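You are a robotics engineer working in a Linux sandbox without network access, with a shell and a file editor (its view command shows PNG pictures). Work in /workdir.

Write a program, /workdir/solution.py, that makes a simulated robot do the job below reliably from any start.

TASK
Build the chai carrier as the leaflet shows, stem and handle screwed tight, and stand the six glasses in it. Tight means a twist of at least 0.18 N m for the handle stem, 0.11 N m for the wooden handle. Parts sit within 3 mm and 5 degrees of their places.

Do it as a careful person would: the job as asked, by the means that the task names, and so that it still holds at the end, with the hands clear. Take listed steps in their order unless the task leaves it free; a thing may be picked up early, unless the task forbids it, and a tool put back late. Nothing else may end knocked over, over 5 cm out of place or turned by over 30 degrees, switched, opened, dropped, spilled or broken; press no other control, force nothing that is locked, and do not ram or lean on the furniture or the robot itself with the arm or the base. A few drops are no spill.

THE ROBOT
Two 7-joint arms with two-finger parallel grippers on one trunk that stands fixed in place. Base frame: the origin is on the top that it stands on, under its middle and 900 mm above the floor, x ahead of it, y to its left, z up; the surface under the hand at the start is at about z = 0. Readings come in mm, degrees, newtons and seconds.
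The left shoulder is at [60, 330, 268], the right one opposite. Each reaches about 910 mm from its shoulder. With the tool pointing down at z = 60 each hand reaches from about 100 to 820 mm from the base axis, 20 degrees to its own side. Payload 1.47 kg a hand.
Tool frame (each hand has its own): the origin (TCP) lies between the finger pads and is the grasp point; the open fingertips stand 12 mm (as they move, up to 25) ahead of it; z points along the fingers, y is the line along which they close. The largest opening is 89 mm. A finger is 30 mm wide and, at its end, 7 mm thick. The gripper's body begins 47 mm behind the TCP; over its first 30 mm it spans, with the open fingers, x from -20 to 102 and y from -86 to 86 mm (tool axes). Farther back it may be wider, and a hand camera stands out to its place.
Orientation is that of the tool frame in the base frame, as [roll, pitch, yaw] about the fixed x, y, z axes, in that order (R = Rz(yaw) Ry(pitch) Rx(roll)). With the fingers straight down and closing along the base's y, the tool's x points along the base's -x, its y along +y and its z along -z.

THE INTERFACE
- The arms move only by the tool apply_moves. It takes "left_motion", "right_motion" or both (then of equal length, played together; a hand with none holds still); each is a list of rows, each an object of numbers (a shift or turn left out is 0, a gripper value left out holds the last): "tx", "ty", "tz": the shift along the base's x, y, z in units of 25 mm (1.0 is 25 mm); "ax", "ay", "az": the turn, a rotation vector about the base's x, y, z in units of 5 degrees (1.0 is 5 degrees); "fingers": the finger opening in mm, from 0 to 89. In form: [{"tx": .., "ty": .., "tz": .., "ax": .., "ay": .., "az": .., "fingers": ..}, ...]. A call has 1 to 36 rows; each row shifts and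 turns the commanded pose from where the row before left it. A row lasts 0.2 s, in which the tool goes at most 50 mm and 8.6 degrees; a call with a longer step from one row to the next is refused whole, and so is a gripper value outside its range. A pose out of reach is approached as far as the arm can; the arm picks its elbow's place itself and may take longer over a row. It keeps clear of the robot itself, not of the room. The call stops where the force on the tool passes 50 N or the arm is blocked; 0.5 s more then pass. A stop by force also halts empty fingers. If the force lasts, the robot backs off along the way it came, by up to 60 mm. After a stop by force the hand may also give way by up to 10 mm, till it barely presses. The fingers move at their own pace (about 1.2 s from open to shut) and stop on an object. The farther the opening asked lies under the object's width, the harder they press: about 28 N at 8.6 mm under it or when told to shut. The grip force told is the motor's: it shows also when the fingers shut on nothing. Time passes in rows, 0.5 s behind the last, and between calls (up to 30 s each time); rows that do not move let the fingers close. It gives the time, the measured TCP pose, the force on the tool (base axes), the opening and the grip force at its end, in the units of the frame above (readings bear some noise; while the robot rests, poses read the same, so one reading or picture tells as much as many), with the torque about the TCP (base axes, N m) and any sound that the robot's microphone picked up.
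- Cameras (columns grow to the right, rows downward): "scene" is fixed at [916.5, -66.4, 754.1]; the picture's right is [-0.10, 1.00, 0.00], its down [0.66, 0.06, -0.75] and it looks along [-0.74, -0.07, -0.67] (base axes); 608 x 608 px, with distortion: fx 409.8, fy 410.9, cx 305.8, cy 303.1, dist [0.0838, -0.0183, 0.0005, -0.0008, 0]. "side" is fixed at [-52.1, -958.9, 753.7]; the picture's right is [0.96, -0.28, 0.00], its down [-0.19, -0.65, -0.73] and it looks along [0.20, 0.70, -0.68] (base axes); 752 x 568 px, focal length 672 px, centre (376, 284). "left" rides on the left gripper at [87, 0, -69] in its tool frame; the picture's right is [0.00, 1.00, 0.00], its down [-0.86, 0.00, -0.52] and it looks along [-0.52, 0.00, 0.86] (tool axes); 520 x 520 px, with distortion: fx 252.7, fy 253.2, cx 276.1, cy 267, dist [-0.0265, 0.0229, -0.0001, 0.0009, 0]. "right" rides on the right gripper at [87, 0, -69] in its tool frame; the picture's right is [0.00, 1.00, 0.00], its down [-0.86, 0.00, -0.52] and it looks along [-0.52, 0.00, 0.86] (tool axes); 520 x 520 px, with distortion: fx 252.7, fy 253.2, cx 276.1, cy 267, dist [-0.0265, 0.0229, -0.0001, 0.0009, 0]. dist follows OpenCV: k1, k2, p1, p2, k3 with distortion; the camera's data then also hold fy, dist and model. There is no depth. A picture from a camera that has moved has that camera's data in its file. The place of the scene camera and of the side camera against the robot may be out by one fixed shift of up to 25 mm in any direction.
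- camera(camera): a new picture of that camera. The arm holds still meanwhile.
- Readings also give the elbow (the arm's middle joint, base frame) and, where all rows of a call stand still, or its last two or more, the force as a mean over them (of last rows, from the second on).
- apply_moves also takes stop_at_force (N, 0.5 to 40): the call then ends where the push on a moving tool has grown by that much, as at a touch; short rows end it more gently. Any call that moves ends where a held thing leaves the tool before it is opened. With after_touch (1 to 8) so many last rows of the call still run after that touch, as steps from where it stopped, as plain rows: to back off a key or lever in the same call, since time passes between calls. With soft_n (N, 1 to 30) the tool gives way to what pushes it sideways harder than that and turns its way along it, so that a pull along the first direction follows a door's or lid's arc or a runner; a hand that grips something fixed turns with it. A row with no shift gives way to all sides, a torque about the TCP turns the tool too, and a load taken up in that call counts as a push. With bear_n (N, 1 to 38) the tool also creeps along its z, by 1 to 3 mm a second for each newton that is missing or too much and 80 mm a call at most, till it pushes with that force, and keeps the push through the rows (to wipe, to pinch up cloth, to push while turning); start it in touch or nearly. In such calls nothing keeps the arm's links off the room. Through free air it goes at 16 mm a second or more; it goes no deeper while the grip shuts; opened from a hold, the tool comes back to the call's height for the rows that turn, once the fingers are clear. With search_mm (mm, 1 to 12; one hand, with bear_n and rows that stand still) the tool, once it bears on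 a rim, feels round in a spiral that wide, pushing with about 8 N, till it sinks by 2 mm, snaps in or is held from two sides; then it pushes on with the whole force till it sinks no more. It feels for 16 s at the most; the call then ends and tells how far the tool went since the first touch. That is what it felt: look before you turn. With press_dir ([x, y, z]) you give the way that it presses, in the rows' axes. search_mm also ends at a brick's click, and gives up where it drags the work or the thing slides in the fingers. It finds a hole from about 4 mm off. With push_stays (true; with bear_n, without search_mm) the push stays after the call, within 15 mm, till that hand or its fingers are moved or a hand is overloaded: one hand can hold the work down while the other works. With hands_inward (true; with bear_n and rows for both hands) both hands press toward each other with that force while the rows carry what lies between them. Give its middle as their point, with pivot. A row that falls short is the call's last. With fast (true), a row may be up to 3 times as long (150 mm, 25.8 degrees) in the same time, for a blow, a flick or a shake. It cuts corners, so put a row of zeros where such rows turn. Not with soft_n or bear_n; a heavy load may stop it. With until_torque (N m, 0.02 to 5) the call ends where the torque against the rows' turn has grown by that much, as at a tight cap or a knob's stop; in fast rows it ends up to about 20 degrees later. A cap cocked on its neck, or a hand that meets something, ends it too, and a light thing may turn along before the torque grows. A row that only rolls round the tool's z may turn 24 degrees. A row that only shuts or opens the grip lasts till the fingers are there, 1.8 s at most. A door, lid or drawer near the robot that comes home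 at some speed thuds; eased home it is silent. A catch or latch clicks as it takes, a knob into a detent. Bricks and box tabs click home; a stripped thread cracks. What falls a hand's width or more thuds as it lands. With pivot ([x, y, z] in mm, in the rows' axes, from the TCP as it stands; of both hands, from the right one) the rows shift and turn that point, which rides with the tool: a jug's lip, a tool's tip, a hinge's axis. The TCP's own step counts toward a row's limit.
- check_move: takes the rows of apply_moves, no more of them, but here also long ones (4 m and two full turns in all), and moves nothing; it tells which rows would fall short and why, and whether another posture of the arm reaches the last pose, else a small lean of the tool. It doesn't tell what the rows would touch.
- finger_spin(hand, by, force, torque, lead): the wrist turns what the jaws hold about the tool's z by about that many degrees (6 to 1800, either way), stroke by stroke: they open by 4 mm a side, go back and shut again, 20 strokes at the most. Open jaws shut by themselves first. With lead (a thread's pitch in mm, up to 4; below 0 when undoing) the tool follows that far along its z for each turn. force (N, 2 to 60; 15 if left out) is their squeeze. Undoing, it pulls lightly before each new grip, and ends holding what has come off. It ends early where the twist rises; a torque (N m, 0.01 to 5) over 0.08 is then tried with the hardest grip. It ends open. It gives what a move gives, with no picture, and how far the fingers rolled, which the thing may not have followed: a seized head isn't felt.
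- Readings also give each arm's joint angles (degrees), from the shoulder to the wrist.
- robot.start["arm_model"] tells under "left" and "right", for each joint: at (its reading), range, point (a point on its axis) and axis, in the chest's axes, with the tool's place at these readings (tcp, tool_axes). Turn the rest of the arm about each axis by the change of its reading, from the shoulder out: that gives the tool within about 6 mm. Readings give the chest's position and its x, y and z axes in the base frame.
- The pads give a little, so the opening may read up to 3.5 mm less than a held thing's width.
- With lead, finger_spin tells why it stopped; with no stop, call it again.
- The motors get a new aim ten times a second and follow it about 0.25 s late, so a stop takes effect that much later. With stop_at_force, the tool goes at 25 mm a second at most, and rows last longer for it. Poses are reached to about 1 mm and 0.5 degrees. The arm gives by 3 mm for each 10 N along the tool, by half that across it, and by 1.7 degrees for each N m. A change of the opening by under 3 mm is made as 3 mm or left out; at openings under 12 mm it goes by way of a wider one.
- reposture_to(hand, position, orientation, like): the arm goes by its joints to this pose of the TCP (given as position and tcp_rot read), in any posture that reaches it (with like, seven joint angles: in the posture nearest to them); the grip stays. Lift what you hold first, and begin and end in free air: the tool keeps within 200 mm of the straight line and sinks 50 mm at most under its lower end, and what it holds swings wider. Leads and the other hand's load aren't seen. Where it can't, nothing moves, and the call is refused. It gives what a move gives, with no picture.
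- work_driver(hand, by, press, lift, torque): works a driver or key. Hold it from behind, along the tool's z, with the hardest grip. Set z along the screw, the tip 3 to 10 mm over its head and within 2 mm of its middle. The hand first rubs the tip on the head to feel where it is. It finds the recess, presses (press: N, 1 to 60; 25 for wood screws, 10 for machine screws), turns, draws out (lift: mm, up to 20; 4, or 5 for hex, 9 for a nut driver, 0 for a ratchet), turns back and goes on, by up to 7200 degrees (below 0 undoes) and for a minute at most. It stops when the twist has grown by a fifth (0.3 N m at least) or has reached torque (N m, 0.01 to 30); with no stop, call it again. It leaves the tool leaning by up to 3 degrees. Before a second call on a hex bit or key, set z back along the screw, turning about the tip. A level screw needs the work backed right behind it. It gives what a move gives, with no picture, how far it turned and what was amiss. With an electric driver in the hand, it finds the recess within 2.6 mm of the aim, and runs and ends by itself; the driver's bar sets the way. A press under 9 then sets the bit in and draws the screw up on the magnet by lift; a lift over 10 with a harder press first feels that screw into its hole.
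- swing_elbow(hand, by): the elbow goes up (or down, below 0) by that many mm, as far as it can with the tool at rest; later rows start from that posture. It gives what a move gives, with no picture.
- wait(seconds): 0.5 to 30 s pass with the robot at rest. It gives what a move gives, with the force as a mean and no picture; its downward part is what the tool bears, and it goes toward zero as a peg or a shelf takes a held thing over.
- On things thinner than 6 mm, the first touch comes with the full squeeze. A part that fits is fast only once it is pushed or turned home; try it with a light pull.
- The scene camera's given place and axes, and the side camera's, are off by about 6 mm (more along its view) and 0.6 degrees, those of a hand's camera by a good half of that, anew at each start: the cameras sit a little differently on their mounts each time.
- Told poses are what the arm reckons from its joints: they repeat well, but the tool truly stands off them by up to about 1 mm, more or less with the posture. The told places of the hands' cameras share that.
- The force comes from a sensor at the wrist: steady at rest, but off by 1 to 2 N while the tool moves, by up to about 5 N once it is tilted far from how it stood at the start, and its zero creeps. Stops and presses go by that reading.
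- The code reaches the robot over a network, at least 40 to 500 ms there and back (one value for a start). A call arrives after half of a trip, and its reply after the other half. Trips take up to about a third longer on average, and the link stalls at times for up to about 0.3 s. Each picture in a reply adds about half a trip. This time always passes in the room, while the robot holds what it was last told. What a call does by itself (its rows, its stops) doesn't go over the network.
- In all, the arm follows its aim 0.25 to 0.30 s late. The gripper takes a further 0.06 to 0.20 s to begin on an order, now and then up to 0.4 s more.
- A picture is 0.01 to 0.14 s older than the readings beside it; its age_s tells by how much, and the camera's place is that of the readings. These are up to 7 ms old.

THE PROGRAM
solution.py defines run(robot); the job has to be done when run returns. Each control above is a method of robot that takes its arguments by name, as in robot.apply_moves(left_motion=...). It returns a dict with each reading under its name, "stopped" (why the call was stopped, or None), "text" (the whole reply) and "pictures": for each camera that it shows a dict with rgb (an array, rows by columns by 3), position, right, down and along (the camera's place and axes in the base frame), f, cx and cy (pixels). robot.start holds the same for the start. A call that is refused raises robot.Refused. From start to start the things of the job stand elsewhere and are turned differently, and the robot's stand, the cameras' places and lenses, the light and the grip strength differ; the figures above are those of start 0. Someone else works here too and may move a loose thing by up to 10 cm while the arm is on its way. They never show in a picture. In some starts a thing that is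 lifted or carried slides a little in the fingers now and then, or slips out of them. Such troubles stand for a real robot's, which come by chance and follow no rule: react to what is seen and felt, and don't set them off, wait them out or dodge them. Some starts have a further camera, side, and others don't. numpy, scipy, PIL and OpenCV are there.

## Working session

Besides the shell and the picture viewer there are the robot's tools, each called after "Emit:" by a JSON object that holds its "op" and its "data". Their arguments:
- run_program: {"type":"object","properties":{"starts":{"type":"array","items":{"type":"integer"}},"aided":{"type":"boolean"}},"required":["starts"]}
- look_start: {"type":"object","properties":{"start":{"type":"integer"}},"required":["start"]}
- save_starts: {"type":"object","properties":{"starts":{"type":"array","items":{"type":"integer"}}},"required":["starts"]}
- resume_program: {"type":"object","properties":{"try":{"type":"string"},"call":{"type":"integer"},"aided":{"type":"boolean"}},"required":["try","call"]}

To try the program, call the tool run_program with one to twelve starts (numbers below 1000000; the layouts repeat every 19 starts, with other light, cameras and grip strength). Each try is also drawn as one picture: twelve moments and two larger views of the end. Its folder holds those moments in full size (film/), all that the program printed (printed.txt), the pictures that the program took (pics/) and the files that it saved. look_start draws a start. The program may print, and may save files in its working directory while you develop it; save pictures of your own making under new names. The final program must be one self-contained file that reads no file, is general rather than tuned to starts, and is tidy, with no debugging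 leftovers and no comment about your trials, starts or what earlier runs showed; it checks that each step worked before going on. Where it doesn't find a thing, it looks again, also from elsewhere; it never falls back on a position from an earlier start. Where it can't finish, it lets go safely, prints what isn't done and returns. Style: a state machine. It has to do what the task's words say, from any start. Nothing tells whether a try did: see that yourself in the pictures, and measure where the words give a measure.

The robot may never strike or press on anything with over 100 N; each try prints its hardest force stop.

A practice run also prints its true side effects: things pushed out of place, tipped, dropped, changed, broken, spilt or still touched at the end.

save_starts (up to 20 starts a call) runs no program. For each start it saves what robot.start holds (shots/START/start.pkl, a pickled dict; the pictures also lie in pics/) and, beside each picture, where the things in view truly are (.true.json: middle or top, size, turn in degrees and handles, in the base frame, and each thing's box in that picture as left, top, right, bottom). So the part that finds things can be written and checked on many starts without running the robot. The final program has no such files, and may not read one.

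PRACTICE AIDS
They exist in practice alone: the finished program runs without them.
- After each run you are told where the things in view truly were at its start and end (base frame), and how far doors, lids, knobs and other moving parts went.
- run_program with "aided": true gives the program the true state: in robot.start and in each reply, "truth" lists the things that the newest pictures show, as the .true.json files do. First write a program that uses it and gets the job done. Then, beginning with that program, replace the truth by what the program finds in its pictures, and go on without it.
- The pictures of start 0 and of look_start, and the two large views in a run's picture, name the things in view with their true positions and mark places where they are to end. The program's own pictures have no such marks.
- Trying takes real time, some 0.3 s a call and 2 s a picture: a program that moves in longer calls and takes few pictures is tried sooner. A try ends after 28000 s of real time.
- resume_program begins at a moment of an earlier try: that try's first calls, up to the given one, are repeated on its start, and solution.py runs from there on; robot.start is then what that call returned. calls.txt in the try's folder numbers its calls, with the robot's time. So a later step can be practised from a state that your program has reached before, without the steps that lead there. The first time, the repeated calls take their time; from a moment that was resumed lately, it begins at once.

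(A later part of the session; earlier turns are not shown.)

```bash
cd /workdir && cat src/e_view.py src/f_plan.py
```

```text
# ---------------------------------------------------------------- pictures

Sighting = namedtuple('Sighting', 'pose score seen')
Sighting.__doc__ = "A fitted pose, the contrast along the thing's outline there (0 to 1), and the share of it in view."


def ramp(values, none, full):
    return np.clip((values - none) / (full - none), 0, 1)


def materials(rgb):
    """How much each pixel looks like each material, judged by its hue against that of the table."""
    smooth = gaussian_filter(rgb.astype(float), (.7, .7, 0))
    red, green, blue = np.moveaxis(np.log(smooth + 4), -1, 0)
    warmth, tint = red - blue, green - (red + blue) / 2
    lit = (smooth.mean(2) > 50) & (smooth.max(2) < 235)
    lit[int(.8 * len(lit)):] = False
    table = lit & (abs(warmth - .2) < .35)
    for _ in range(3):
        white = np.median(warmth[table]), np.median(tint[table])
        table = lit & (abs(warmth - white[0]) < .15)
    warmth, tint = warmth - white[0], tint - white[1]
    brass = ramp(tint, .11, .24) * ramp(warmth, .25, .5)
    tint = tint - .14 * warmth
    return {'brass': brass,
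            'teak': ramp(tint, -.025, -.1) * ramp(warmth, -.05, .1),
            'pine': ramp(warmth, .12, .48) * ramp(tint, -.09, -.04),
            'veil': 8 * (green - red) * (1 - brass),
            'glass': ramp(tint, -.01, .06) * ramp(tint, .17, .12) * (1 - brass) * ramp(smooth.mean(2), 15, 30)}


def pick_out(image, pixels):
    return map_coordinates(image, (pixels[..., 1], pixels[..., 0]), order=1)


def paint(mask, polygon, value):
    cv2.fillPoly(mask, [np.round(polygon).astype(np.int32)], int(value))


class View:
    """A picture from a hand's camera, with the parts of it that the hand and its load leave open."""

    def __init__(self, picture, arm):
        self.arm, self.evidence = arm, materials(picture['rgb'])
        self.colours = gaussian_filter(np.moveaxis(picture['rgb'], -1, 0).astype(float), (0, .6, .6))
        self.told = shift(*picture['position'])
        self.told[:3, :3] = Rotation.from_matrix(np.c_[picture['right'], picture['down'], picture['along']]).as_matrix()
        self.focus = np.array([picture['f'], picture.get('fy', picture['f'])])
        self.centre = np.array([picture['cx'], picture['cy']])
        self.lens = picture.get('dist', np.zeros(5))
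        self.past_hand = np.zeros(picture['rgb'].shape[:2], np.uint8)
        self.past_hand[4:int(.83 * len(self.past_hand)), 4:-4] = 1
        for finger in np.split(hand_balls(arm.opening)[11:], 2):
            skin = finger[:, None, :3] + (finger[:, None, 3:] + 2) * np.r_[np.eye(3), -np.eye(3)]
            pixels = self.project(apply(arm.pose, skin.reshape(-1, 3)))
            paint(self.past_hand, cv2.convexHull(pixels.astype(np.float32)), 0)
        past_load = np.ones_like(self.past_hand)
        if arm.load:
            held = Thing(arm.load.kind, arm.pose @ arm.hold)
            for points, _, hollow in self.contours(held):
                paint(past_load, self.project(apply(held.pose, points)), hollow)
        self.open = cv2.erode(self.past_hand & past_load, np.ones((9, 9), np.uint8))

    @property
    def pose(self):
        return self.told @ self.arm.mount

    def project(self, points):
        local = apply(inverse(self.pose), points)
        flat = np.clip(local[..., :2] / np.maximum(local[..., 2:], 5), -3, 3)
        k1, k2, p1, p2, k3 = self.lens
        square = np.minimum((flat ** 2).sum(-1, keepdims=True), 2.5)
        bent = flat * (1 + square * (k1 + square * (k2 + square * k3)) + 2 * flat @ [[p2], [p1]]) + square * (p2, p1)
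        return bent * self.focus + self.centre

    def contours(self, thing):
        """The closed outlines of a thing from here, in its own frame: (points, material, whether it is a hole)."""
        eye = apply(inverse(thing.pose), self.pose[None, :3, 3])[0]
        if thing.kind in PLATES:
            return plate_contours(thing, eye)
        contours = []
        for piece in thing.pieces:
            points = rims(piece)
            if thing.kind != 'pillar' or piece.heights[0] > 0 or not thing.upright or thing.place[2] > 10:
                pixels = self.project(apply(thing.pose, points))
                order = cv2.convexHull(pixels.astype(np.float32), returnPoints=False).ravel()
                order = np.r_[order, order[0]]
                way = np.r_[0, np.cumsum(norm(np.diff(pixels[order], axis=0)))]
                marks = np.linspace(0, way[-1], int(np.clip(way[-1] / 2, 12, 100)), endpoint=False)
                outline = np.transpose([np.interp(marks, way, axis) for axis in points[order].T])
                contours.append((outline, piece.material, False))
        return contours

    def edges(self, thing, reach, held=False):
        """Along the open part of the outline: points, pixels, outward normals, evidence profiles; and its share."""
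        steps = np.arange(-reach - 3, reach + 3.1, .5)
        contours = self.contours(thing)
        outlines = [self.project(apply(thing.pose, points)) for points, _, _ in contours]
        parts, total = [], 0
        for (points, material, hollow), pixels in zip(contours, outlines):
            normals = outward(pixels) * (-1 if hollow else 1)
            keep = np.ones(len(points), bool)
            if thing.kind not in PLATES:
                for other in outlines:
                    if other is not pixels:
                        keep &= ((pixels[:, None] - other) * outward(other)).sum(-1).max(1) > .5
            total += keep.sum()
            keep &= pick_out(self.past_hand if held else self.open, pixels) > 0
            profiles = pick_out(self.evidence[material], (pixels[:, None] + steps[:, None] * normals[:, None])[keep])
            parts.append((points[keep], pixels[keep], normals[keep], profiles))
        points, pixels, normals, profiles = (np.concatenate(column) for column in zip(*parts))
        return points, pixels, normals, profiles, len(points) / max(total, 1)

    def sharpen(self, pixels, normals):
        """Moves points that lie near an edge onto the steepest change of colour."""
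        steps = np.arange(-2.25, 2.3, .5)
        profiles = np.array([pick_out(plane, pixels[:, None] + steps[:, None] * normals[:, None])
                             for plane in self.colours])
        change = (profiles[..., -2:] - profiles[..., :2]).sum(-1, keepdims=True)
        slopes = (np.diff(profiles) * change).sum(0)
        weights = np.maximum(slopes - .5 * slopes.max(1, keepdims=True), 1e-9)
        return pixels + (weights @ (steps[1:] - .25) / weights.sum(1))[:, None] * normals


def outward(pixels):
    """The outward normals of a closed outline."""
    along = np.roll(pixels, -1, 0) - np.roll(pixels, 1, 0)
    normals = along[:, ::-1] * (1, -1) / np.maximum(norm(along), 1e-6)[:, None]
    return normals * np.sign((normals * (pixels - pixels.mean(0))).sum())


def plate_contours(plate, eye):
    """The edge of a plate, its pads or holes, and on the deck the pillars' tips."""
    (low, high), _, material, length, width = plate.pieces[0]

    def wall(points, normals, low=low, high=high):
        """A wall that faces the eye ends at its foot, any other at its top."""
        return points * (1, 1, 0) + UP * np.where(((eye - points) * normals).sum(1, keepdims=True) < 0, high, low)

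    sides = []
    for normal, half, span in zip(circle(4), (length, width) * 2, (width, length) * 2):
        marks = np.linspace(6 - span, span - 6, span // 3)[:, None]
        sides.append(wall(half * normal + marks * np.cross(UP, normal), normal))
    contours, ring = [(np.concatenate(sides), material, False)], circle(36)
    contours += [(pad + 24 * ring if plate.kind == 'base' else wall(pad + 27 * ring, -ring), material, True)
                 for pad in plate.pads]
    if plate.kind == 'deck':
        contours += [(wall(corner + 4 * ring[::2], ring[::2], high, high + 4), 'brass', False) for corner in CORNERS]
    return contours


def steepest(profiles, reach):
    """Where each profile falls most, and by how much."""
    places = np.arange(-reach, reach + .1, .5)
    sums = np.cumsum(np.pad(profiles, ((0, 0), (1, 0))), 1)
    count = len(places)
    falls = (sums[:, 6:6 + count] - sums[:, :count] - sums[:, 13:] + sums[:, 7:7 + count]) / 6
    best = (falls - .1 * abs(places) / (reach + 1)).argmax(1)
    peak = falls[np.arange(len(best)), best]
    weights = np.maximum(falls - .6 * peak[:, None], 1e-9) * (abs(places - places[best, None]) < 2.5)
    return (weights * places).sum(1) / weights.sum(1), peak


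def fit(thing, views, reaches=(6, 3, 2), spread=(20, 20, 0, 0, 0, 20), frame=None, mount=False):
    """Moves a pose of the thing till its outline meets the edges in the views.

    The reaches say how many pixels away an edge is sought, round by round. The spread gives the expected shifts and
    turns, about the thing's middle or, for a held thing, the tool's frame. With mount, the camera's seat on the hand
    is fitted as well.
    """
    held, arm = frame is not None, views[0].arm
    frame = frame if held else shift(*thing.middle)
    spread = np.r_[spread, mount * np.array([4, 4, 4, .6, .6, .6])]
    free, own, trial = spread > 0, inverse(frame) @ thing.pose, Thing(thing.kind, thing.pose, thing.pads)

    def misses(shares):
        values = np.zeros(12)
        values[free] = shares * spread[free]
        trial.pose = frame @ shift(*values[:3]) @ turn(*values[3:6]) @ own
        if mount:
            arm.mount = shift(*values[6:9]) @ turn(*values[9:])
        return np.concatenate([((view.project(apply(trial.pose, points)) - marks) * normals).sum(1)
                               for view, points, marks, normals in targets] + [[]])

    shares = np.zeros(free.sum())
    for reach in reaches:
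        targets, weights = [], []
        for view in views:
            points, pixels, normals, profiles, _ = view.edges(trial, reach, held)
            offsets, falls = steepest(profiles, reach)
            marks = pixels + offsets[:, None] * normals
            targets.append((view, points, view.sharpen(marks, normals) if reach < 3 else marks, normals))
            weights.append(ramp(falls, .12, .6))
        weights = np.concatenate(weights)
        for _ in range(3):
            now = misses(shares)
            gain = np.transpose([(misses(shares + 1e-3 * step) - now) / 1e-3 for step in np.eye(len(shares))])
            trust = weights / (1 + (now / (.4 * reach)) ** 2)
            shares -= np.linalg.solve((gain.T * trust) @ gain + np.eye(len(shares)), gain.T @ (trust * now) + shares)
        misses(shares)
    profiles, shown = zip(*[view.edges(trial, 0, held)[3:] for view in views])
    falls = steepest(np.concatenate(profiles), 0)[1]
    return Sighting(trial.pose, falls.sum() / max(len(falls), 15), max(shown))


# ---------------------------------------------------------------- choosing grips and places

# For each kind: height of the grip on its axis, width there, opening to come with, TCP height to carry at.
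Handling = namedtuple('Handling', 'height width opening hover')
HANDLING = {
    'base': Handling(70, 8, 30, 200),
    'rack': Handling(14, 42, 60, 170),
    'pillar': Handling(49, 14, 28, 180),
    'stem': Handling(72, 24, 42, 200),
    'handle': Handling(31, 24, 44, 230),
    'glass': Handling(77, 58, 69, 235),
}
Grip = namedtuple('Grip', 'cost pose width opening')
Grip.__doc__ = "The tool's pose in the frame of the thing that it holds."
Plan = namedtuple('Plan', 'cost arm grip picks targets places')
LEANS = 0, 15, -15, 30, -30, 45
# Further grips on a toppled thing: height on its axis, width there, play of the fingers, leans, cost.
FLANKS = {'pillar': [(30, 14, 8, (90, 120), 30), (16, 14, 8, (90, 120, 140), 35)],
          'stem': [(31, 17, 14, (90, 75, 105, 60, 120), 0), (18, 17, 10, (90, 120), 35)],
          'glass': [(42, 52, 8, (90, 75, 115), 30), (14, 46, 8, (90, 115, 135), 35)],
          'handle': [(18.5, 80, 9, (30, 150), 0), (23.5, 80, 9, (60, 90), 5), (9, 80, 9, (120,), 50)]}


def grips(thing, leans):
    """The ways to hold the thing as it stands or lies now, cheapest first."""
    height, width, opening, _ = HANDLING[thing.kind]
    if thing.kind == 'rack':  # it is held by the web between two of its holes
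        back = max(height, fingertip(width) + 2 - thing.place[2]) - 3
        return [Grip(12 * (x != 0) + 3 * abs(lean), shift(x, 0, 3) @ tool(0, lean) @ shift(z=-back), width, opening)
                for lean in ((0, 10, -10, 20, -20) if thing.place[2] > 10 else (0,)) for x in (0, -78, 78)]
    bar = thing.kind == 'handle'  # it is held across its bar while it stands, else from end to end
    if thing.upright:
        return [Grip(abs(lean), shift(z=height) @ tool(90 * bar, lean), width, opening) for lean in leans]
    # A thing that lies is taken aslant near its top to be stood up, or anyhow to be laid down elsewhere.
    choices = [(height - 4, width, 14, lean, .5 * max(0, abs(lean) - 45))
               for lean in (-45, -30, -60, 60, 75, -75, 90, -90, 110, -110, -125) if not bar]
    choices += [(height, width, play, side * lean, cost + abs(lean - leans[0]) / 2)
                for height, width, play, leans, cost in FLANKS[thing.kind] for lean in leans for side in (-1, 1)]
    found = []
    for height, width, play, lean, cost in choices:
        sin, cos = np.sin(np.radians(abs(lean))), np.cos(np.radians(lean))
        back = max(0, fingertip(width) + (15.5 * abs(cos) + 2.5 - LYING[thing.kind][0]) / sin)
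        found.append(Grip(cost, shift(z=height - 14 * cos) @ tool(0, lean) @ shift(z=-back), width, width + play))
    return sorted(found, key=lambda grip: grip.cost)


class Planner:
    def __init__(self, world, arms):
        self.world, self.arms, self.random = world, arms, np.random.default_rng(0)

    def stations(self, arm, thing, grip, poses, costs=0):
        """Stations for the tool poses, with the thing in this grip."""
        beneath = {'rack': self.world.all('rest'), 'handle': self.world.built('stem')}.get(thing.kind, [])
        bulk = arm.bulk(grip.opening, thing, inverse(grip.pose))
        return arm.stations(poses, costs, bulk, [thing] + beneath, HANDLING[thing.kind].hover) if poses else []

    def picks(self, arm, thing, grip):
        poses = [pose @ grip.pose for pose in thing.likenesses(thing.pose)]
        return self.stations(arm, thing, grip, [pose for pose in poses if pose[2, 2] < -.4])

    def places(self, arm, thing, grip, targets):
        """Stations that put the thing, held so, at one of the (cost, pose) targets."""
        return self.stations(arm, thing, grip, [pose @ grip.pose for _, pose in targets],
                             np.array([cost for cost, _ in targets]))

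    def plan(self, thing, targets, leans=LEANS):
        """The cheapest arm and grip that take the thing from where it is to a target, if any does."""
        best = None
        for grip in grips(thing, leans):
            if best and best.cost < grip.cost + 30:
                break
            for arm in self.arms:
                picks = self.picks(arm, thing, grip)
                places = picks and self.places(arm, thing, grip, targets)
                cost = places and grip.cost + picks[0].cost + places[0].cost
                if places and (not best or cost < best.cost):
                    best = Plan(cost, arm, grip, picks, targets, places)
        return best

    def hindrance(self, thing, planning, *arguments):
        """The loose thing that most keeps a way of planning from a plan, and the zones to take it out of."""
        things = self.world.things
        movable = [other for other in self.world.loose('glass', 'stem') if other is not thing]
        self.world.things = [other for other in things if other not in movable]
        plan = movable and planning(thing, *arguments)
        self.world.things = things
        if not plan:
            return None
        poses, balls = np.array([plan.picks[0].pose, plan.places[0].pose]), hand_balls(plan.grip.opening)
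        worst = min(movable, key=lambda other: (other.distance(apply(poses, balls[:, :3])) - balls[:, 3]).min())
        return worst, [Thing('zone', shift(*pose[:2, 3])) for pose in poses]

    def spots(self, thing, avoid=(), count=8):
        """Free (cost, place) spots on the table, well apart, the handiest for both arms first."""
        x, y = np.meshgrid(np.arange(110, self.world.edge - 30, 15), np.arange(-450, 451, 15))
        grid = np.c_[x.ravel(), y.ravel(), np.full(x.size, 12.)]
        others = [other for other in self.world.things if other is not thing] + self.arms[0].trunk + list(avoid)
        gaps = np.min([other.distance(grid + other.place[2] * UP) for other in others], 0)
        gaps -= {'glass': 29, 'stem': 25}.get(thing.kind, 40)
        costs = 800 / np.clip(gaps, 1, 70) + 30 * (norm(grid - thing.place) < 60) + 3 * self.random.random(len(grid))
        for arm in self.arms:
            reach = norm((grid - arm.shoulder)[:, :2])
            costs += .5 * np.maximum(0, 240 - reach) + .15 * np.maximum(0, reach - 540)
        found = []
        for index in np.argsort(costs):
            if gaps[index] > 20 and len(found) < count and all(norm(grid[index] - place) > 60 for _, place in found):
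                found.append((costs[index], grid[index] * (1, 1, 0)))
        return found

    def standing_spots(self, thing, avoid=(), extra=0):
        return [(cost + extra, shift(*place) @ turn(z=angle))
                for cost, place in self.spots(thing, avoid) for angle in range(0, 360, 30)]

    def relay(self, thing, avoid):
        """A plan to move a thing elsewhere: upright if one grip does that, else lying so that the next one does."""
        plan = thing.kind != 'pillar' and self.plan(thing, self.standing_spots(thing, avoid))
        if thing.upright or plan and plan.cost < 85:
            return plan
        grip = grips(thing, ())[0]
        laid = [(cost, lying(thing.kind, place, direction) @ turn(z=180))
                for cost, place in self.spots(thing, avoid) for direction in range(0, 360, 30)]
        laid = [(station.cost, pose) for arm in self.arms for station in self.places(arm, thing, grip, laid)[:15]
                for pose in thing.likenesses(station.pose @ inverse(grip.pose))]
        return self.plan(thing, laid) or plan

    def roll(self, thing):
        """The arm and stations that put closed fingertips on a toppled thing, and its way into the open."""
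        others = [other for other in self.world.things if other is not thing] + self.arms[0].trunk

        def crowding(way):
            spine = np.linspace(thing.place, 2 * thing.middle - thing.place, 5) + 25 * way
            gaps = np.min([other.distance(spine) for other in others], 0)
            return (np.maximum(gaps, 1) ** -2 + np.maximum(0, spine[:, 0] - self.world.edge + 20) / 3000).sum()

        way = min(circle(12) if thing.kind == 'handle' else np.outer((1, -1), thing.pose[:3, 1]), key=crowding)
        plumb = thing.middle + np.outer(range(40), UP)
        top = plumb[thing.distance(plumb) < 0][-1] + fingertip(0) * UP
        costs, poses = zip(*[(2 * lead + abs(skew) / 2, shift(*top + lead * way) @ tool(heading(way) + flip + skew))
                             for lead in (-11, -4, 3, 9) for flip in (0, 180) for skew in (0, -25, 25)])
        plans = [(arm, arm.stations(poses, np.array(costs), arm.bulk(0), [thing], 180)) for arm in self.arms]
        plans = sorted((plan for plan in plans if plan[1]), key=lambda plan: plan[1][0].cost)
        if not plans:
            raise Trouble(f'no finger reaches the {thing.kind}')
        return *plans[0], way

    def site(self):
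        """Where the base should stand for the build, and the loose things that are in its way there."""
        base, right = self.world.one('base'), self.arms[0]
        steps = np.arange(-240, 241, 12)
        moves = np.array(np.meshgrid(steps, steps, np.arange(-90, 91, 10))).reshape(3, -1).T

        def poses(moves):
            stack = np.tile(base.pose, (len(moves), 1, 1))
            stack[:, :3, :3] = Rotation.from_euler('z', moves[:, 2:], degrees=True).as_matrix() @ base.pose[:3, :3]
            stack[:, :2, 3] += moves[:, :2]
            return stack

        stack = poses(moves)
        corners, centres = apply(stack, CORNERS)[..., :2], stack[:, :2, 3]
        seats = np.concatenate([corners, apply(stack, PADS)[..., :2]], 1)
        nearest = np.repeat((130, 208, 145), (4, 2, 4))  # to a shoulder: the corners, the middle pads, the outer pads
        spare = np.min([norm(seats - arm.shoulder[:2]) - nearest for arm in self.arms], (0, 2))
        good = (spare > 0) & (norm(corners - right.shoulder[:2]).max(1) < 600)
        good &= (norm(corners).min(1) > 105) & (norm(centres) > 190) & (centres[:, 0] < self.world.edge - 85)
        good &= (corners[..., 0].min(1) > 40) & (corners[..., 0].max(1) < self.world.edge)
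        costs = norm(moves * (1, 1, 2)) + (60 + 3 * np.maximum(0, 15 - spare)) * moves.any(1)
        moves, costs = moves[good], costs[good]
        loose = self.world.loose('glass', 'stem')
        fixed = self.world.loose('rack', 'rest', 'board') + right.trunk
        blocked = np.zeros((len(loose + fixed), len(moves)), bool)
        for row, thing in enumerate(loose + fixed):
            points = apply(thing.pose, thing.points)
            points = np.c_[points[:, :2], np.full(len(points), 8.)][points[:, 2] < 40]
            margin = min(12, base.distance(points).min() - .5)
            for share in (.2, .4, .6, .8, 1):
                local = abs(apply(inverse(poses(moves * share)), points))
                blocked[row] |= box_distance(local[..., 0] - 130, local[..., 1] - 84).min(1) < margin
        costs = costs + 150 * blocked[:len(loose)].sum(0) + 1e6 * blocked[len(loose):].any(0)
        if not len(costs) or costs.min() > 1e6:
            return base.pose, []
        best = costs.argmin()
        return poses(moves[best:best + 1])[0], [thing for thing, hit in zip(loose, blocked[:, best]) if hit]
```

```bash
cd /workdir && cat src/g_eyes.py src/h_hands.py
```

```text
# ---------------------------------------------------------------- finding the things

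CELL = 4
COUNTS = {'base': 1, 'rack': 1, 'handle': 1, 'stem': 1, 'pillar': 4, 'glass': 6}
# The least contrast along its outline for a sighting of a thing, and for a part that is looked for in its seat.
CONTRAST = {'base': .35, 'rack': .3, 'deck': .3, 'handle': .25, 'stem': .35, 'pillar': .33, 'glass': .2}
SEATED_CONTRAST = .16


def cells(x_low, x_high, y_low, y_high):
    x, y = np.meshgrid(np.arange(x_low, x_high, CELL), np.arange(y_low, y_high, CELL), indexing='ij')
    return np.stack([x, y, 0 * x], -1).astype(float)


def stances(kind):
    """The ways a thing may rest, first as it comes: its pose at the origin, heights to look at, turns to try."""
    if kind in PLATES:
        top = SHAPES[kind][0].heights[1]
        return [(shift(z=foot), [foot + top], range(0, 180, 5)) for foot in ((20, 0) if kind == 'rack' else (0,))]
    on_side = lying(kind, (0, 0), 0), [LYING[kind][0]], range(0, 180 if kind == 'pillar' else 360, 15)
    if kind == 'handle':
        level = (shift(z=BOARD), BOARD + 26), (shift(), 26), (shift(z=32) @ turn(y=180), 12)
        return [(pose, [height], range(0, 180, 15)) for pose, height in level] + [on_side]
    foot = BOARD - 10 if kind == 'pillar' else 0
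    return [(shift(z=foot), {'pillar': [28, 50], 'stem': [12, 40, 68], 'glass': [20, 50, 78]}[kind], [0]), on_side]


def template(thing, height):
    """Weights that add up the evidence inside a thing's section and take off that round it."""
    half = CELL * (42 if thing.kind in PLATES else 16)
    grid = cells(-half, half + 1, -half, half + 1) + (height - .1) * UP
    distance = thing.distance(grid)
    inside, around = distance < 0, (distance > 3) & (distance < 13)
    if thing.kind in PLATES:
        rounds = norm((grid[:, :, None] - apply(thing.pose, PADS))[..., :2]).min(-1)
        inside, around = inside & (rounds > 28), around | (rounds < 22)
    return inside / inside.sum() - around / around.sum()


def candidates(kind, views, ground, count):
    """The likeliest poses of a kind of thing on a grid of places, well apart."""
    def section(height):
        evidence = seen = 0
        for view in views:
            pixels = view.project(grid + height * UP)
            weight = pick_out(view.open, pixels) / norm(grid - view.pose[:3, 3]) ** 4
            evidence, seen = evidence + weight * pick_out(view.evidence[SHAPES[kind][0].material], pixels), seen + weight
        return evidence / np.maximum(seen, 1e-20)

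    for number, (stance, heights, turns) in enumerate(stances(kind)):
        grid = ground * (1, 1, number > 0)
        sections = [section(height) for height in heights]
        poses = [turn(z=angle) @ stance for angle in turns]
        scores = np.array([np.mean([cv2.filter2D(picture, -1, template(Thing(kind, pose), height))
                                    for picture, height in zip(sections, heights)], 0) for pose in poses])
        for _ in range(count):
            index, *cell = np.unravel_index(scores.argmax(), scores.shape)
            if scores.max() < .15:
                break
            yield shift(*grid[tuple(cell)]) @ poses[index]
            if turns[-1] > 180:
                yield shift(*grid[tuple(cell)]) @ turn(z=180) @ poses[index]
            scores[:, norm(grid - grid[tuple(cell)]) < (24 if kind == 'pillar' else 44)] = 0


def collides(thing, others):
    """Whether a thing would be where another already is."""
    core = apply(thing.pose, np.linspace(.15, .85, 5)[:, None] * thing.points[:, 2].max() * UP)
    core = np.r_[core, core * (1, 1, 0) + 8 * UP]
    return any(other.distance(core).min() < (18 if thing.kind == 'glass' else 4) for other in others)


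class Eyes:
    def __init__(self, robot, world, arms):
        self.robot, self.world, self.arms = robot, world, arms
        self.calibrated = set()

    def look(self, arm):
        return View(self.robot.camera(camera=arm.name)['pictures'][arm.name], arm)

    def find(self, kind, views, count, known, grid=cells(-100, 560, -800, 640)):
        """Up to so many things of a kind that the views show, besides the known ones."""
        sightings = []
        for pose in candidates(kind, views, self.world.ground(grid), count + 2):
            thing = Thing(kind, pose)
            if not collides(thing, known):
                near = sorted(views, key=lambda view: -view.edges(thing, 0)[4] / norm(view.pose[:3, 3] - thing.place))
                sightings.append(fit(thing, near[:6], (8, 4, 2, 2) if kind in PLATES else (5, 3, 2)))
        found = {}
        for pose, score, seen in sorted(sightings, key=lambda sighting: -sighting.score):
            thing = Thing(kind, pose)
            if score > CONTRAST[kind] and not collides(thing, [*known, *found]):
                found[thing] = seen
        return [thing for thing, seen in found.items() if seen > .6][:count]

    def follow(self, views, thing, tolerance=12):
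        """The pose of a thing that should be about where it was, or None if the views don't show it there."""
        pose, score, seen = fit(thing, views, (7, 4, 2, 2))
        near = norm(Thing(thing.kind, pose).middle - thing.middle) < tolerance
        return pose if near and score > CONTRAST[thing.kind] and seen > .12 else None

    def calibrate(self, arm, views):
        """Finds how a hand's camera sits on its mount, from views of the base all round."""
        base = self.world.one('base')
        pose, score, _ = fit(base, [view for view in views if view.arm is arm], (14, 8, 4, 2, 2), mount=True)
        if score < .55:
            arm.mount = np.eye(4)
            raise Trouble(f'the {arm.name} camera does not show the base clearly')
        self.calibrated.add(arm)
        self.world.move(base, pose)

    def find_carrier(self, views):
        """Finds the base, and with it what is built in."""
        world = self.world
        if not world.all('base'):
            world.things += self.find('base', views, 1, [])
        elif not self.follow_carrier(views):
            base = world.one('base')
            for top in self.find(world.top().kind, views, 1, []):
                world.move(base, top.pose @ turn(z=180 * (top.pose[:, 0] @ base.pose[:, 0] < 0)))

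    def follow_carrier(self, views):
        pose = self.follow(views, self.world.top(), 20) if views else None
        if pose is not None:
            self.world.move(self.world.one('base'), pose)
        return pose is not None

    def find_built(self, views):
        """Takes note of parts that have come to rest in the seats now due."""
        world, kind = self.world, self.world.due()
        base = world.one('base')
        for seat in world.open_seats(kind) if kind else []:
            for angle in range(0, 180, 12 if kind == 'handle' else 180):
                trial = Thing(kind, base.pose @ shift(z=5 * (kind in TWISTS)) @ seat @ turn(z=angle))
                if self.shows(views, trial):
                    trial.seat = inverse(base.pose) @ trial.pose
                    world.things.append(trial)
                    break

    def shows(self, views, part):
        """Whether the views show a part right at its pose on the carrier."""
        part = Thing('brim', part.pose) if part.kind == 'glass' else part
        views = [view for view in views if view.edges(part, 0)[4] > .5]
        if not views:
            return False
        if part.kind == 'rack':
            pose, score, _ = fit(part, views, spread=(3, 3, 8, 3, 3, 1))
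        else:
            pose, score, _ = fit(part, views, (3, 2, 2), (2, 2, 0, 0, 0, 4))
        return score > SEATED_CONTRAST and norm(apply(pose - part.pose, part.points)).max() < 4.5

    def find_parts(self, views):
        """Finds all loose parts anew; returns whether none is missing."""
        world = self.world
        self.find_built(views)
        stands = world.all('rest') + world.all('board')
        known = world.carrier() + self.arms[0].trunk
        for kind in list(COUNTS)[1:]:
            missing = COUNTS[kind] - sum(thing.kind == kind for thing in known)
            known += self.find(kind, views, missing, known) if missing else []
        parts = [thing for thing in known if thing.kind in COUNTS]
        if not stands:
            stands += [Thing('rest', thing.pose @ shift(z=-20)) for thing in parts if thing.kind == 'rack']
            stands += [Thing('board', shift(*thing.place[:2]) @ turn(z=90)) for thing in parts
                       if thing.kind in ('pillar', 'handle')]
            world.edge = max(thing.middle[0] for thing in parts) + 25
        world.things = parts + stands
        return len(parts) == sum(COUNTS.values())

    def newcomers(self, view, place):
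        """Takes note of glasses that now stand near a place; returns whether there are any."""
        grid = cells(place[0] - 160, place[0] + 160, place[1] - 160, place[1] + 160)
        found = self.find('glass', [view], 2, self.world.things + self.arms[0].trunk, grid)
        found = [glass for glass in found if glass.upright and glass.place[0] < self.world.edge + 20
                 and fit(glass, [view], (2,)).score > .3]
        self.world.things += found
        return bool(found)

    def inspect(self, arm):
        """Looks whether the rack has tipped or slid in the fingers, and takes note of it."""
        view, held = self.look(arm), arm.pose @ arm.hold
        pose, score, _ = max((fit(Thing('rack', arm.pose @ turn(y=tip) @ arm.hold), [view], (12, 6, 2, 2),
                                  (5, 2, 5, 1, 8, 2), arm.pose) for tip in (0, -12, 12)), key=lambda seen: seen.score)
        if score > .25 and norm(apply(pose - held, arm.load.points)).mean() > 3.5:
            arm.hold = inverse(arm.pose) @ pose


# ---------------------------------------------------------------- handling the things

PITCH = 1.25  # of both threads
ROUND_ABOUT = [shift(*place) for place in 1.2 * np.r_[[(0, 0, 0)], circle(6), 2 * circle(12)]]
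TURNED_ABOUT = [turn(z=angle) for angle in (0, .4, -.4, .8, -.8)] + ROUND_ABOUT[1:7]
# How far above its seat each part meets a hole or a stud, and how it feels its way in there.
ENTRIES = {'pillar': [(10, ROUND_ABOUT)], 'rack': [(22, ROUND_ABOUT), (10, TURNED_ABOUT)],
           'stem': [(16, ROUND_ABOUT)], 'handle': [(12, ROUND_ABOUT)]}


class Hands:
    """Picking, placing, inserting and screwing, each checked by sight or by feel."""

    def __init__(self, world, eyes, planner):
        self.world, self.eyes, self.planner = world, eyes, planner

    def hover(self, arm, stations):
        """Brings the hand over the first of the stations that the arm can go down to."""
        arm.other.park()
        for station in stations[:6]:
            with suppress(Refusal):
                arm.travel(station.posture, station.hover)
                if arm.reaches(station.pose):
                    return station
            arm.barred.append(station.posture)
        raise Trouble(f'the {arm.name} hand cannot get there')

    def approach(self, arm, thing, stations, short=0):
        """Looks at a thing from above a station and comes down, or so far short; returns that pose as now seen."""
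        station = self.hover(arm, stations)
        on_thing = inverse(thing.pose) @ station.pose
        view = self.eyes.look(arm)
        seen = self.eyes.follow([view], thing)
        if seen is None:
            raise Trouble(f'the {thing.kind} is not where it was')
        self.world.move(thing, seen)
        if self.eyes.newcomers(view, thing.place):
            raise Trouble(f'a glass has been moved next to the {thing.kind}')
        pose = seen @ on_thing
        if (arm.glide(shift(z=station.hover[2, 3] - pose[2, 3]) @ pose, shift(z=42) @ pose)
                or arm.glide(shift(z=short) @ pose, pace=5, stop_at_force=7)):
            arm.barred.append(station.posture)
            raise Trouble(f'the hand is stopped on its way down to the {thing.kind}')
        return pose

    def grasp(self, thing, plan):
        arm, grip = plan.arm, plan.grip
        arm.move(grip.opening)
        pose = self.approach(arm, thing, plan.picks)
        x, _, z = (inverse(arm.pose) @ pose)[:3, 3]
        arm.move(0 if grip.width < 20 else grip.width - 10)
        if abs(arm.opening - grip.width) > 5:
            raise Trouble(f'the fingers have no proper grip on the {thing.kind}')
        arm.load, arm.grip, arm.hold = thing, grip, shift(x, 0, z) @ inverse(grip.pose)

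    def pick(self, thing, plan):
        arm = plan.arm
        self.grasp(thing, plan)
        thing.seat = None
        clear = arm.berth(thing) @ arm.aim
        arm.move(shift(z=3) @ arm.aim, shift(z=4) @ clear, shift(z=20) @ clear, pace=6)
        arm.rise(HANDLING[thing.kind].hover)

    def carry(self, arm, targets, onto=None):
        """Brings the load over the best of the (cost, pose) targets, on the table or on a thing; returns that pose."""
        for _ in range(4):
            frame = onto.pose if onto else np.eye(4)
            stations = self.planner.places(arm, arm.load, arm.grip._replace(pose=inverse(arm.hold)),
                                           [(cost, frame @ pose) for cost, pose in targets])
            target = self.hover(arm, stations).pose @ arm.hold
            if not arm.holds():
                raise Trouble(f'the {arm.load.kind} has left the fingers')
            if arm.load.kind == 'rack':  # it fills the camera's view
                return inverse(frame) @ target
            view = self.eyes.look(arm)
            if onto and not self.eyes.follow_carrier([view]):
                raise Trouble('the carrier is not where it was')
            if not self.eyes.newcomers(view, target[:3, 3]):
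                return inverse(frame) @ target
        raise Trouble(f'no place stays free for the {arm.load.kind}')

    def release(self, arm, pose, seat=None):
        thing = arm.load
        arm.load, thing.seat = None, seat
        self.world.move(thing, pose)
        arm.move(arm.grip.opening, shift(z=24) @ arm.aim, pace=8)
        arm.rise(HANDLING[thing.kind].hover)

    def lower(self, arm, pose):
        """Lowers the load till it touches; returns how far the hand then is above its place for the pose."""
        down = pose @ inverse(arm.hold)
        arm.move(shift(z=arm.aim[2, 3] - down[2, 3]) @ down, shift(z=min(48, arm.aim[2, 3] - down[2, 3])) @ down)
        arm.glide(shift(z=8) @ down, pace=5, stop_at_force=3) or arm.glide(shift(z=-6) @ down, pace=2, stop_at_force=3)
        height = (arm.pose - down)[2, 3]
        if not arm.holds():
            raise Trouble(f'the {arm.load.kind} has left the fingers')
        if height > 24:
            raise Trouble(f'the {arm.load.kind} met something on its way down')
        return height

    def set_down(self, arm, pose, seat=None):
        self.lower(arm, pose)
        self.release(arm, pose, seat)

    def gauge(self, arm, pose):
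        """Touches the load down beside the pose at which it enters, to learn how far it has slid in the fingers."""
        if arm.load.kind == 'rack':
            self.eyes.inspect(arm)
        slid = self.lower(arm, shift(*9 * arm.aim[:3, 1]) @ pose)
        if slid < -5:
            raise Trouble(f'the {arm.load.kind} finds nothing beneath it')
        arm.hold = shift(*-slid * arm.aim[2, :3]) @ arm.hold
        arm.move(shift(z=3) @ arm.aim)

    def enter(self, arm, pose, depth, offsets):
        """Pecks round about where the load goes in, so far above its pose; returns that pose as felt, or None."""
        push, torque = arm.push, arm.torque

        def touches():
            return arm.push - push > 3 or norm(arm.torque - torque) > .15

        for offset in offsets:
            entry = shift(z=depth) @ pose @ offset @ inverse(arm.hold)
            arm.move(shift(z=2.5) @ entry, shift(z=-3) @ entry, pace=1.5)
            if not touches():
                return pose @ offset
            arm.move(shift(z=5.5) @ arm.aim)
            if touches():
                break
        return None

    def insert(self, arm, pose):
        """Enters the load stage by stage, and anew if it has slid on the way; returns its pose as felt."""
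        stages = ENTRIES[arm.load.kind]
        for _ in range(3):
            self.gauge(arm, shift(z=stages[0][0]) @ pose)
            felt = pose
            for depth, offsets in stages:
                felt = None if felt is None else self.enter(arm, felt, depth, offsets)
            if felt is not None:
                return felt
            arm.move(shift(z=40) @ arm.aim, pace=8)
        raise Trouble(f'the {arm.load.kind} does not go in')

    def push_home(self, arm, pose, seat=None):
        free = arm.push
        arm.move(shift(z=-.8) @ pose @ inverse(arm.hold), pace=3)
        if arm.push - free > 12:
            raise Trouble(f'the {arm.load.kind} sticks on its way in')
        self.release(arm, pose, seat)

    def put_back(self, arm):
        """Puts the load down where it came from, or else on a free spot."""
        thing = arm.load
        arm.rise(HANDLING[thing.kind].hover, pace=10)
        targets = [(0, pose) for pose in thing.likenesses(arm.berth(thing) @ thing.pose)]
        if thing.kind not in ('base', 'rack'):
            targets += self.planner.standing_spots(thing, extra=200)
        pose = self.carry(arm, targets)
        if thing.kind == 'pillar' and thing.upright and norm(pose[:3, 3] - thing.place) < 1:
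            self.push_home(arm, self.insert(arm, pose))
        else:
            self.set_down(arm, pose)

    def roll_out(self, thing):
        """Rolls or drags a toppled thing a little way into the open, under the closed fingertips."""
        arm, stations, way = self.planner.roll(thing)
        arm.move(0)
        pose = self.approach(arm, thing, stations, short=12)
        step = way * (13 - (pose[:3, 3] - thing.middle) @ way)
        arm.glide(shift(z=-8) @ pose, pace=3, stop_at_force=3)
        arm.move(shift(z=-1) @ arm.aim)
        arm.glide(shift(*2 * step) @ arm.aim, pace=4, stop_at_force=12)
        arm.rise(180, pace=15)
        thing.pose = shift(*step) @ thing.pose

    def set_aside(self, thing, avoid=()):
        """Moves a thing to a handier spot, or else what is in the way of that."""
        for _ in range(3):
            plan = thing.kind not in ('base', 'rack') and self.planner.relay(thing, avoid)
            if plan:
                self.pick(thing, plan)
                self.set_down(plan.arm, self.carry(plan.arm, plan.targets))
                return
            hindrance = thing.kind not in ('base', 'rack') and self.planner.hindrance(thing, self.planner.relay, avoid)
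            if not hindrance:
                break
            thing, avoid = hindrance[0], [*avoid, *hindrance[1]]
        if thing.upright:
            raise Trouble(f'no grip moves the {thing.kind}')
        self.roll_out(thing)

    def make_room(self, thing, targets, leans):
        """Helps a thing that can't be taken to its targets as matters stand."""
        self.set_aside(*self.planner.hindrance(thing, self.planner.plan, targets, leans) or [thing])

    def slide_base(self, pose):
        """Takes the base by its stud and moves it just above the table."""
        base = self.world.one('base')
        targets = [(0, pose) for pose in base.likenesses(pose)]
        plan = self.planner.plan(base, targets)
        if not plan:
            return self.make_room(base, targets, LEANS)
        arm, move = plan.arm, pose @ inverse(base.pose)
        self.grasp(base, plan)
        try:
            arm.move(shift(z=6) @ arm.aim, pace=3)
            arm.move(move @ arm.aim, pace=10)
            arm.glide(shift(z=-9) @ arm.aim, pace=2, stop_at_force=5)
        finally:
            self.release(arm, pose)

    def screw(self, arm):
        """Turns the part in the fingers down its thread, stroke by stroke, till the twist says that it is tight."""
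        part, base = arm.load, self.world.one('base')
        bar, wanted = part.kind == 'handle', 1.4 * TWISTS[part.kind]
        axis, free, resumed = arm.aim[:2, 3], arm.torque[2], part.turned != 0

        def centred():
            return shift(*axis, arm.aim[2, 3]) @ tool(heading(-arm.aim[:, 0]))

        def roll(angle, twist, **options):
            before = arm.pose
            stopped = arm.glide(*rolled(arm.aim, angle, PITCH), twist=twist, **options)
            angle = (heading(before[:, 0]) - heading(arm.pose[:, 0]) + 30) % 360 - 30
            part.turned += angle
            part.seat = part.seat @ turn(z=-angle)
            part.pose = base.pose @ part.seat
            return stopped

        for _ in range(24):
            stroke = min(arm.roll_room(1) - 30, 180 if bar else 270)
            brisk = part.turned + stroke < 3 * 360 and not resumed
            if stroke > 0 and roll(stroke, 20 if brisk else 8, until_torque=.52 * wanted + .02 * bar):
                for _ in range(10):
                    roll(3, 1)
                    if arm.torque[2] - free > wanted:
                        if part.turned < 2.5 * 360:
                            raise Trouble(f'the {part.kind} jams before it is down')
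                        part.tight = True
                        return
            top = shift(z=32 * bar) @ centred()
            back = rolled(top, -180 if bar else -min(arm.roll_room(-1), 285))
            arm.move(arm.grip.opening, centred(), top, *back, shift(z=-32 * bar) @ back[-1], twist=23)
            free = arm.torque[2]
            arm.move(arm.grip.width - 10)
            if not arm.holds():
                raise Trouble(f'the fingers have lost the {part.kind}')
        raise Trouble(f'the {part.kind} does not get tight')
```

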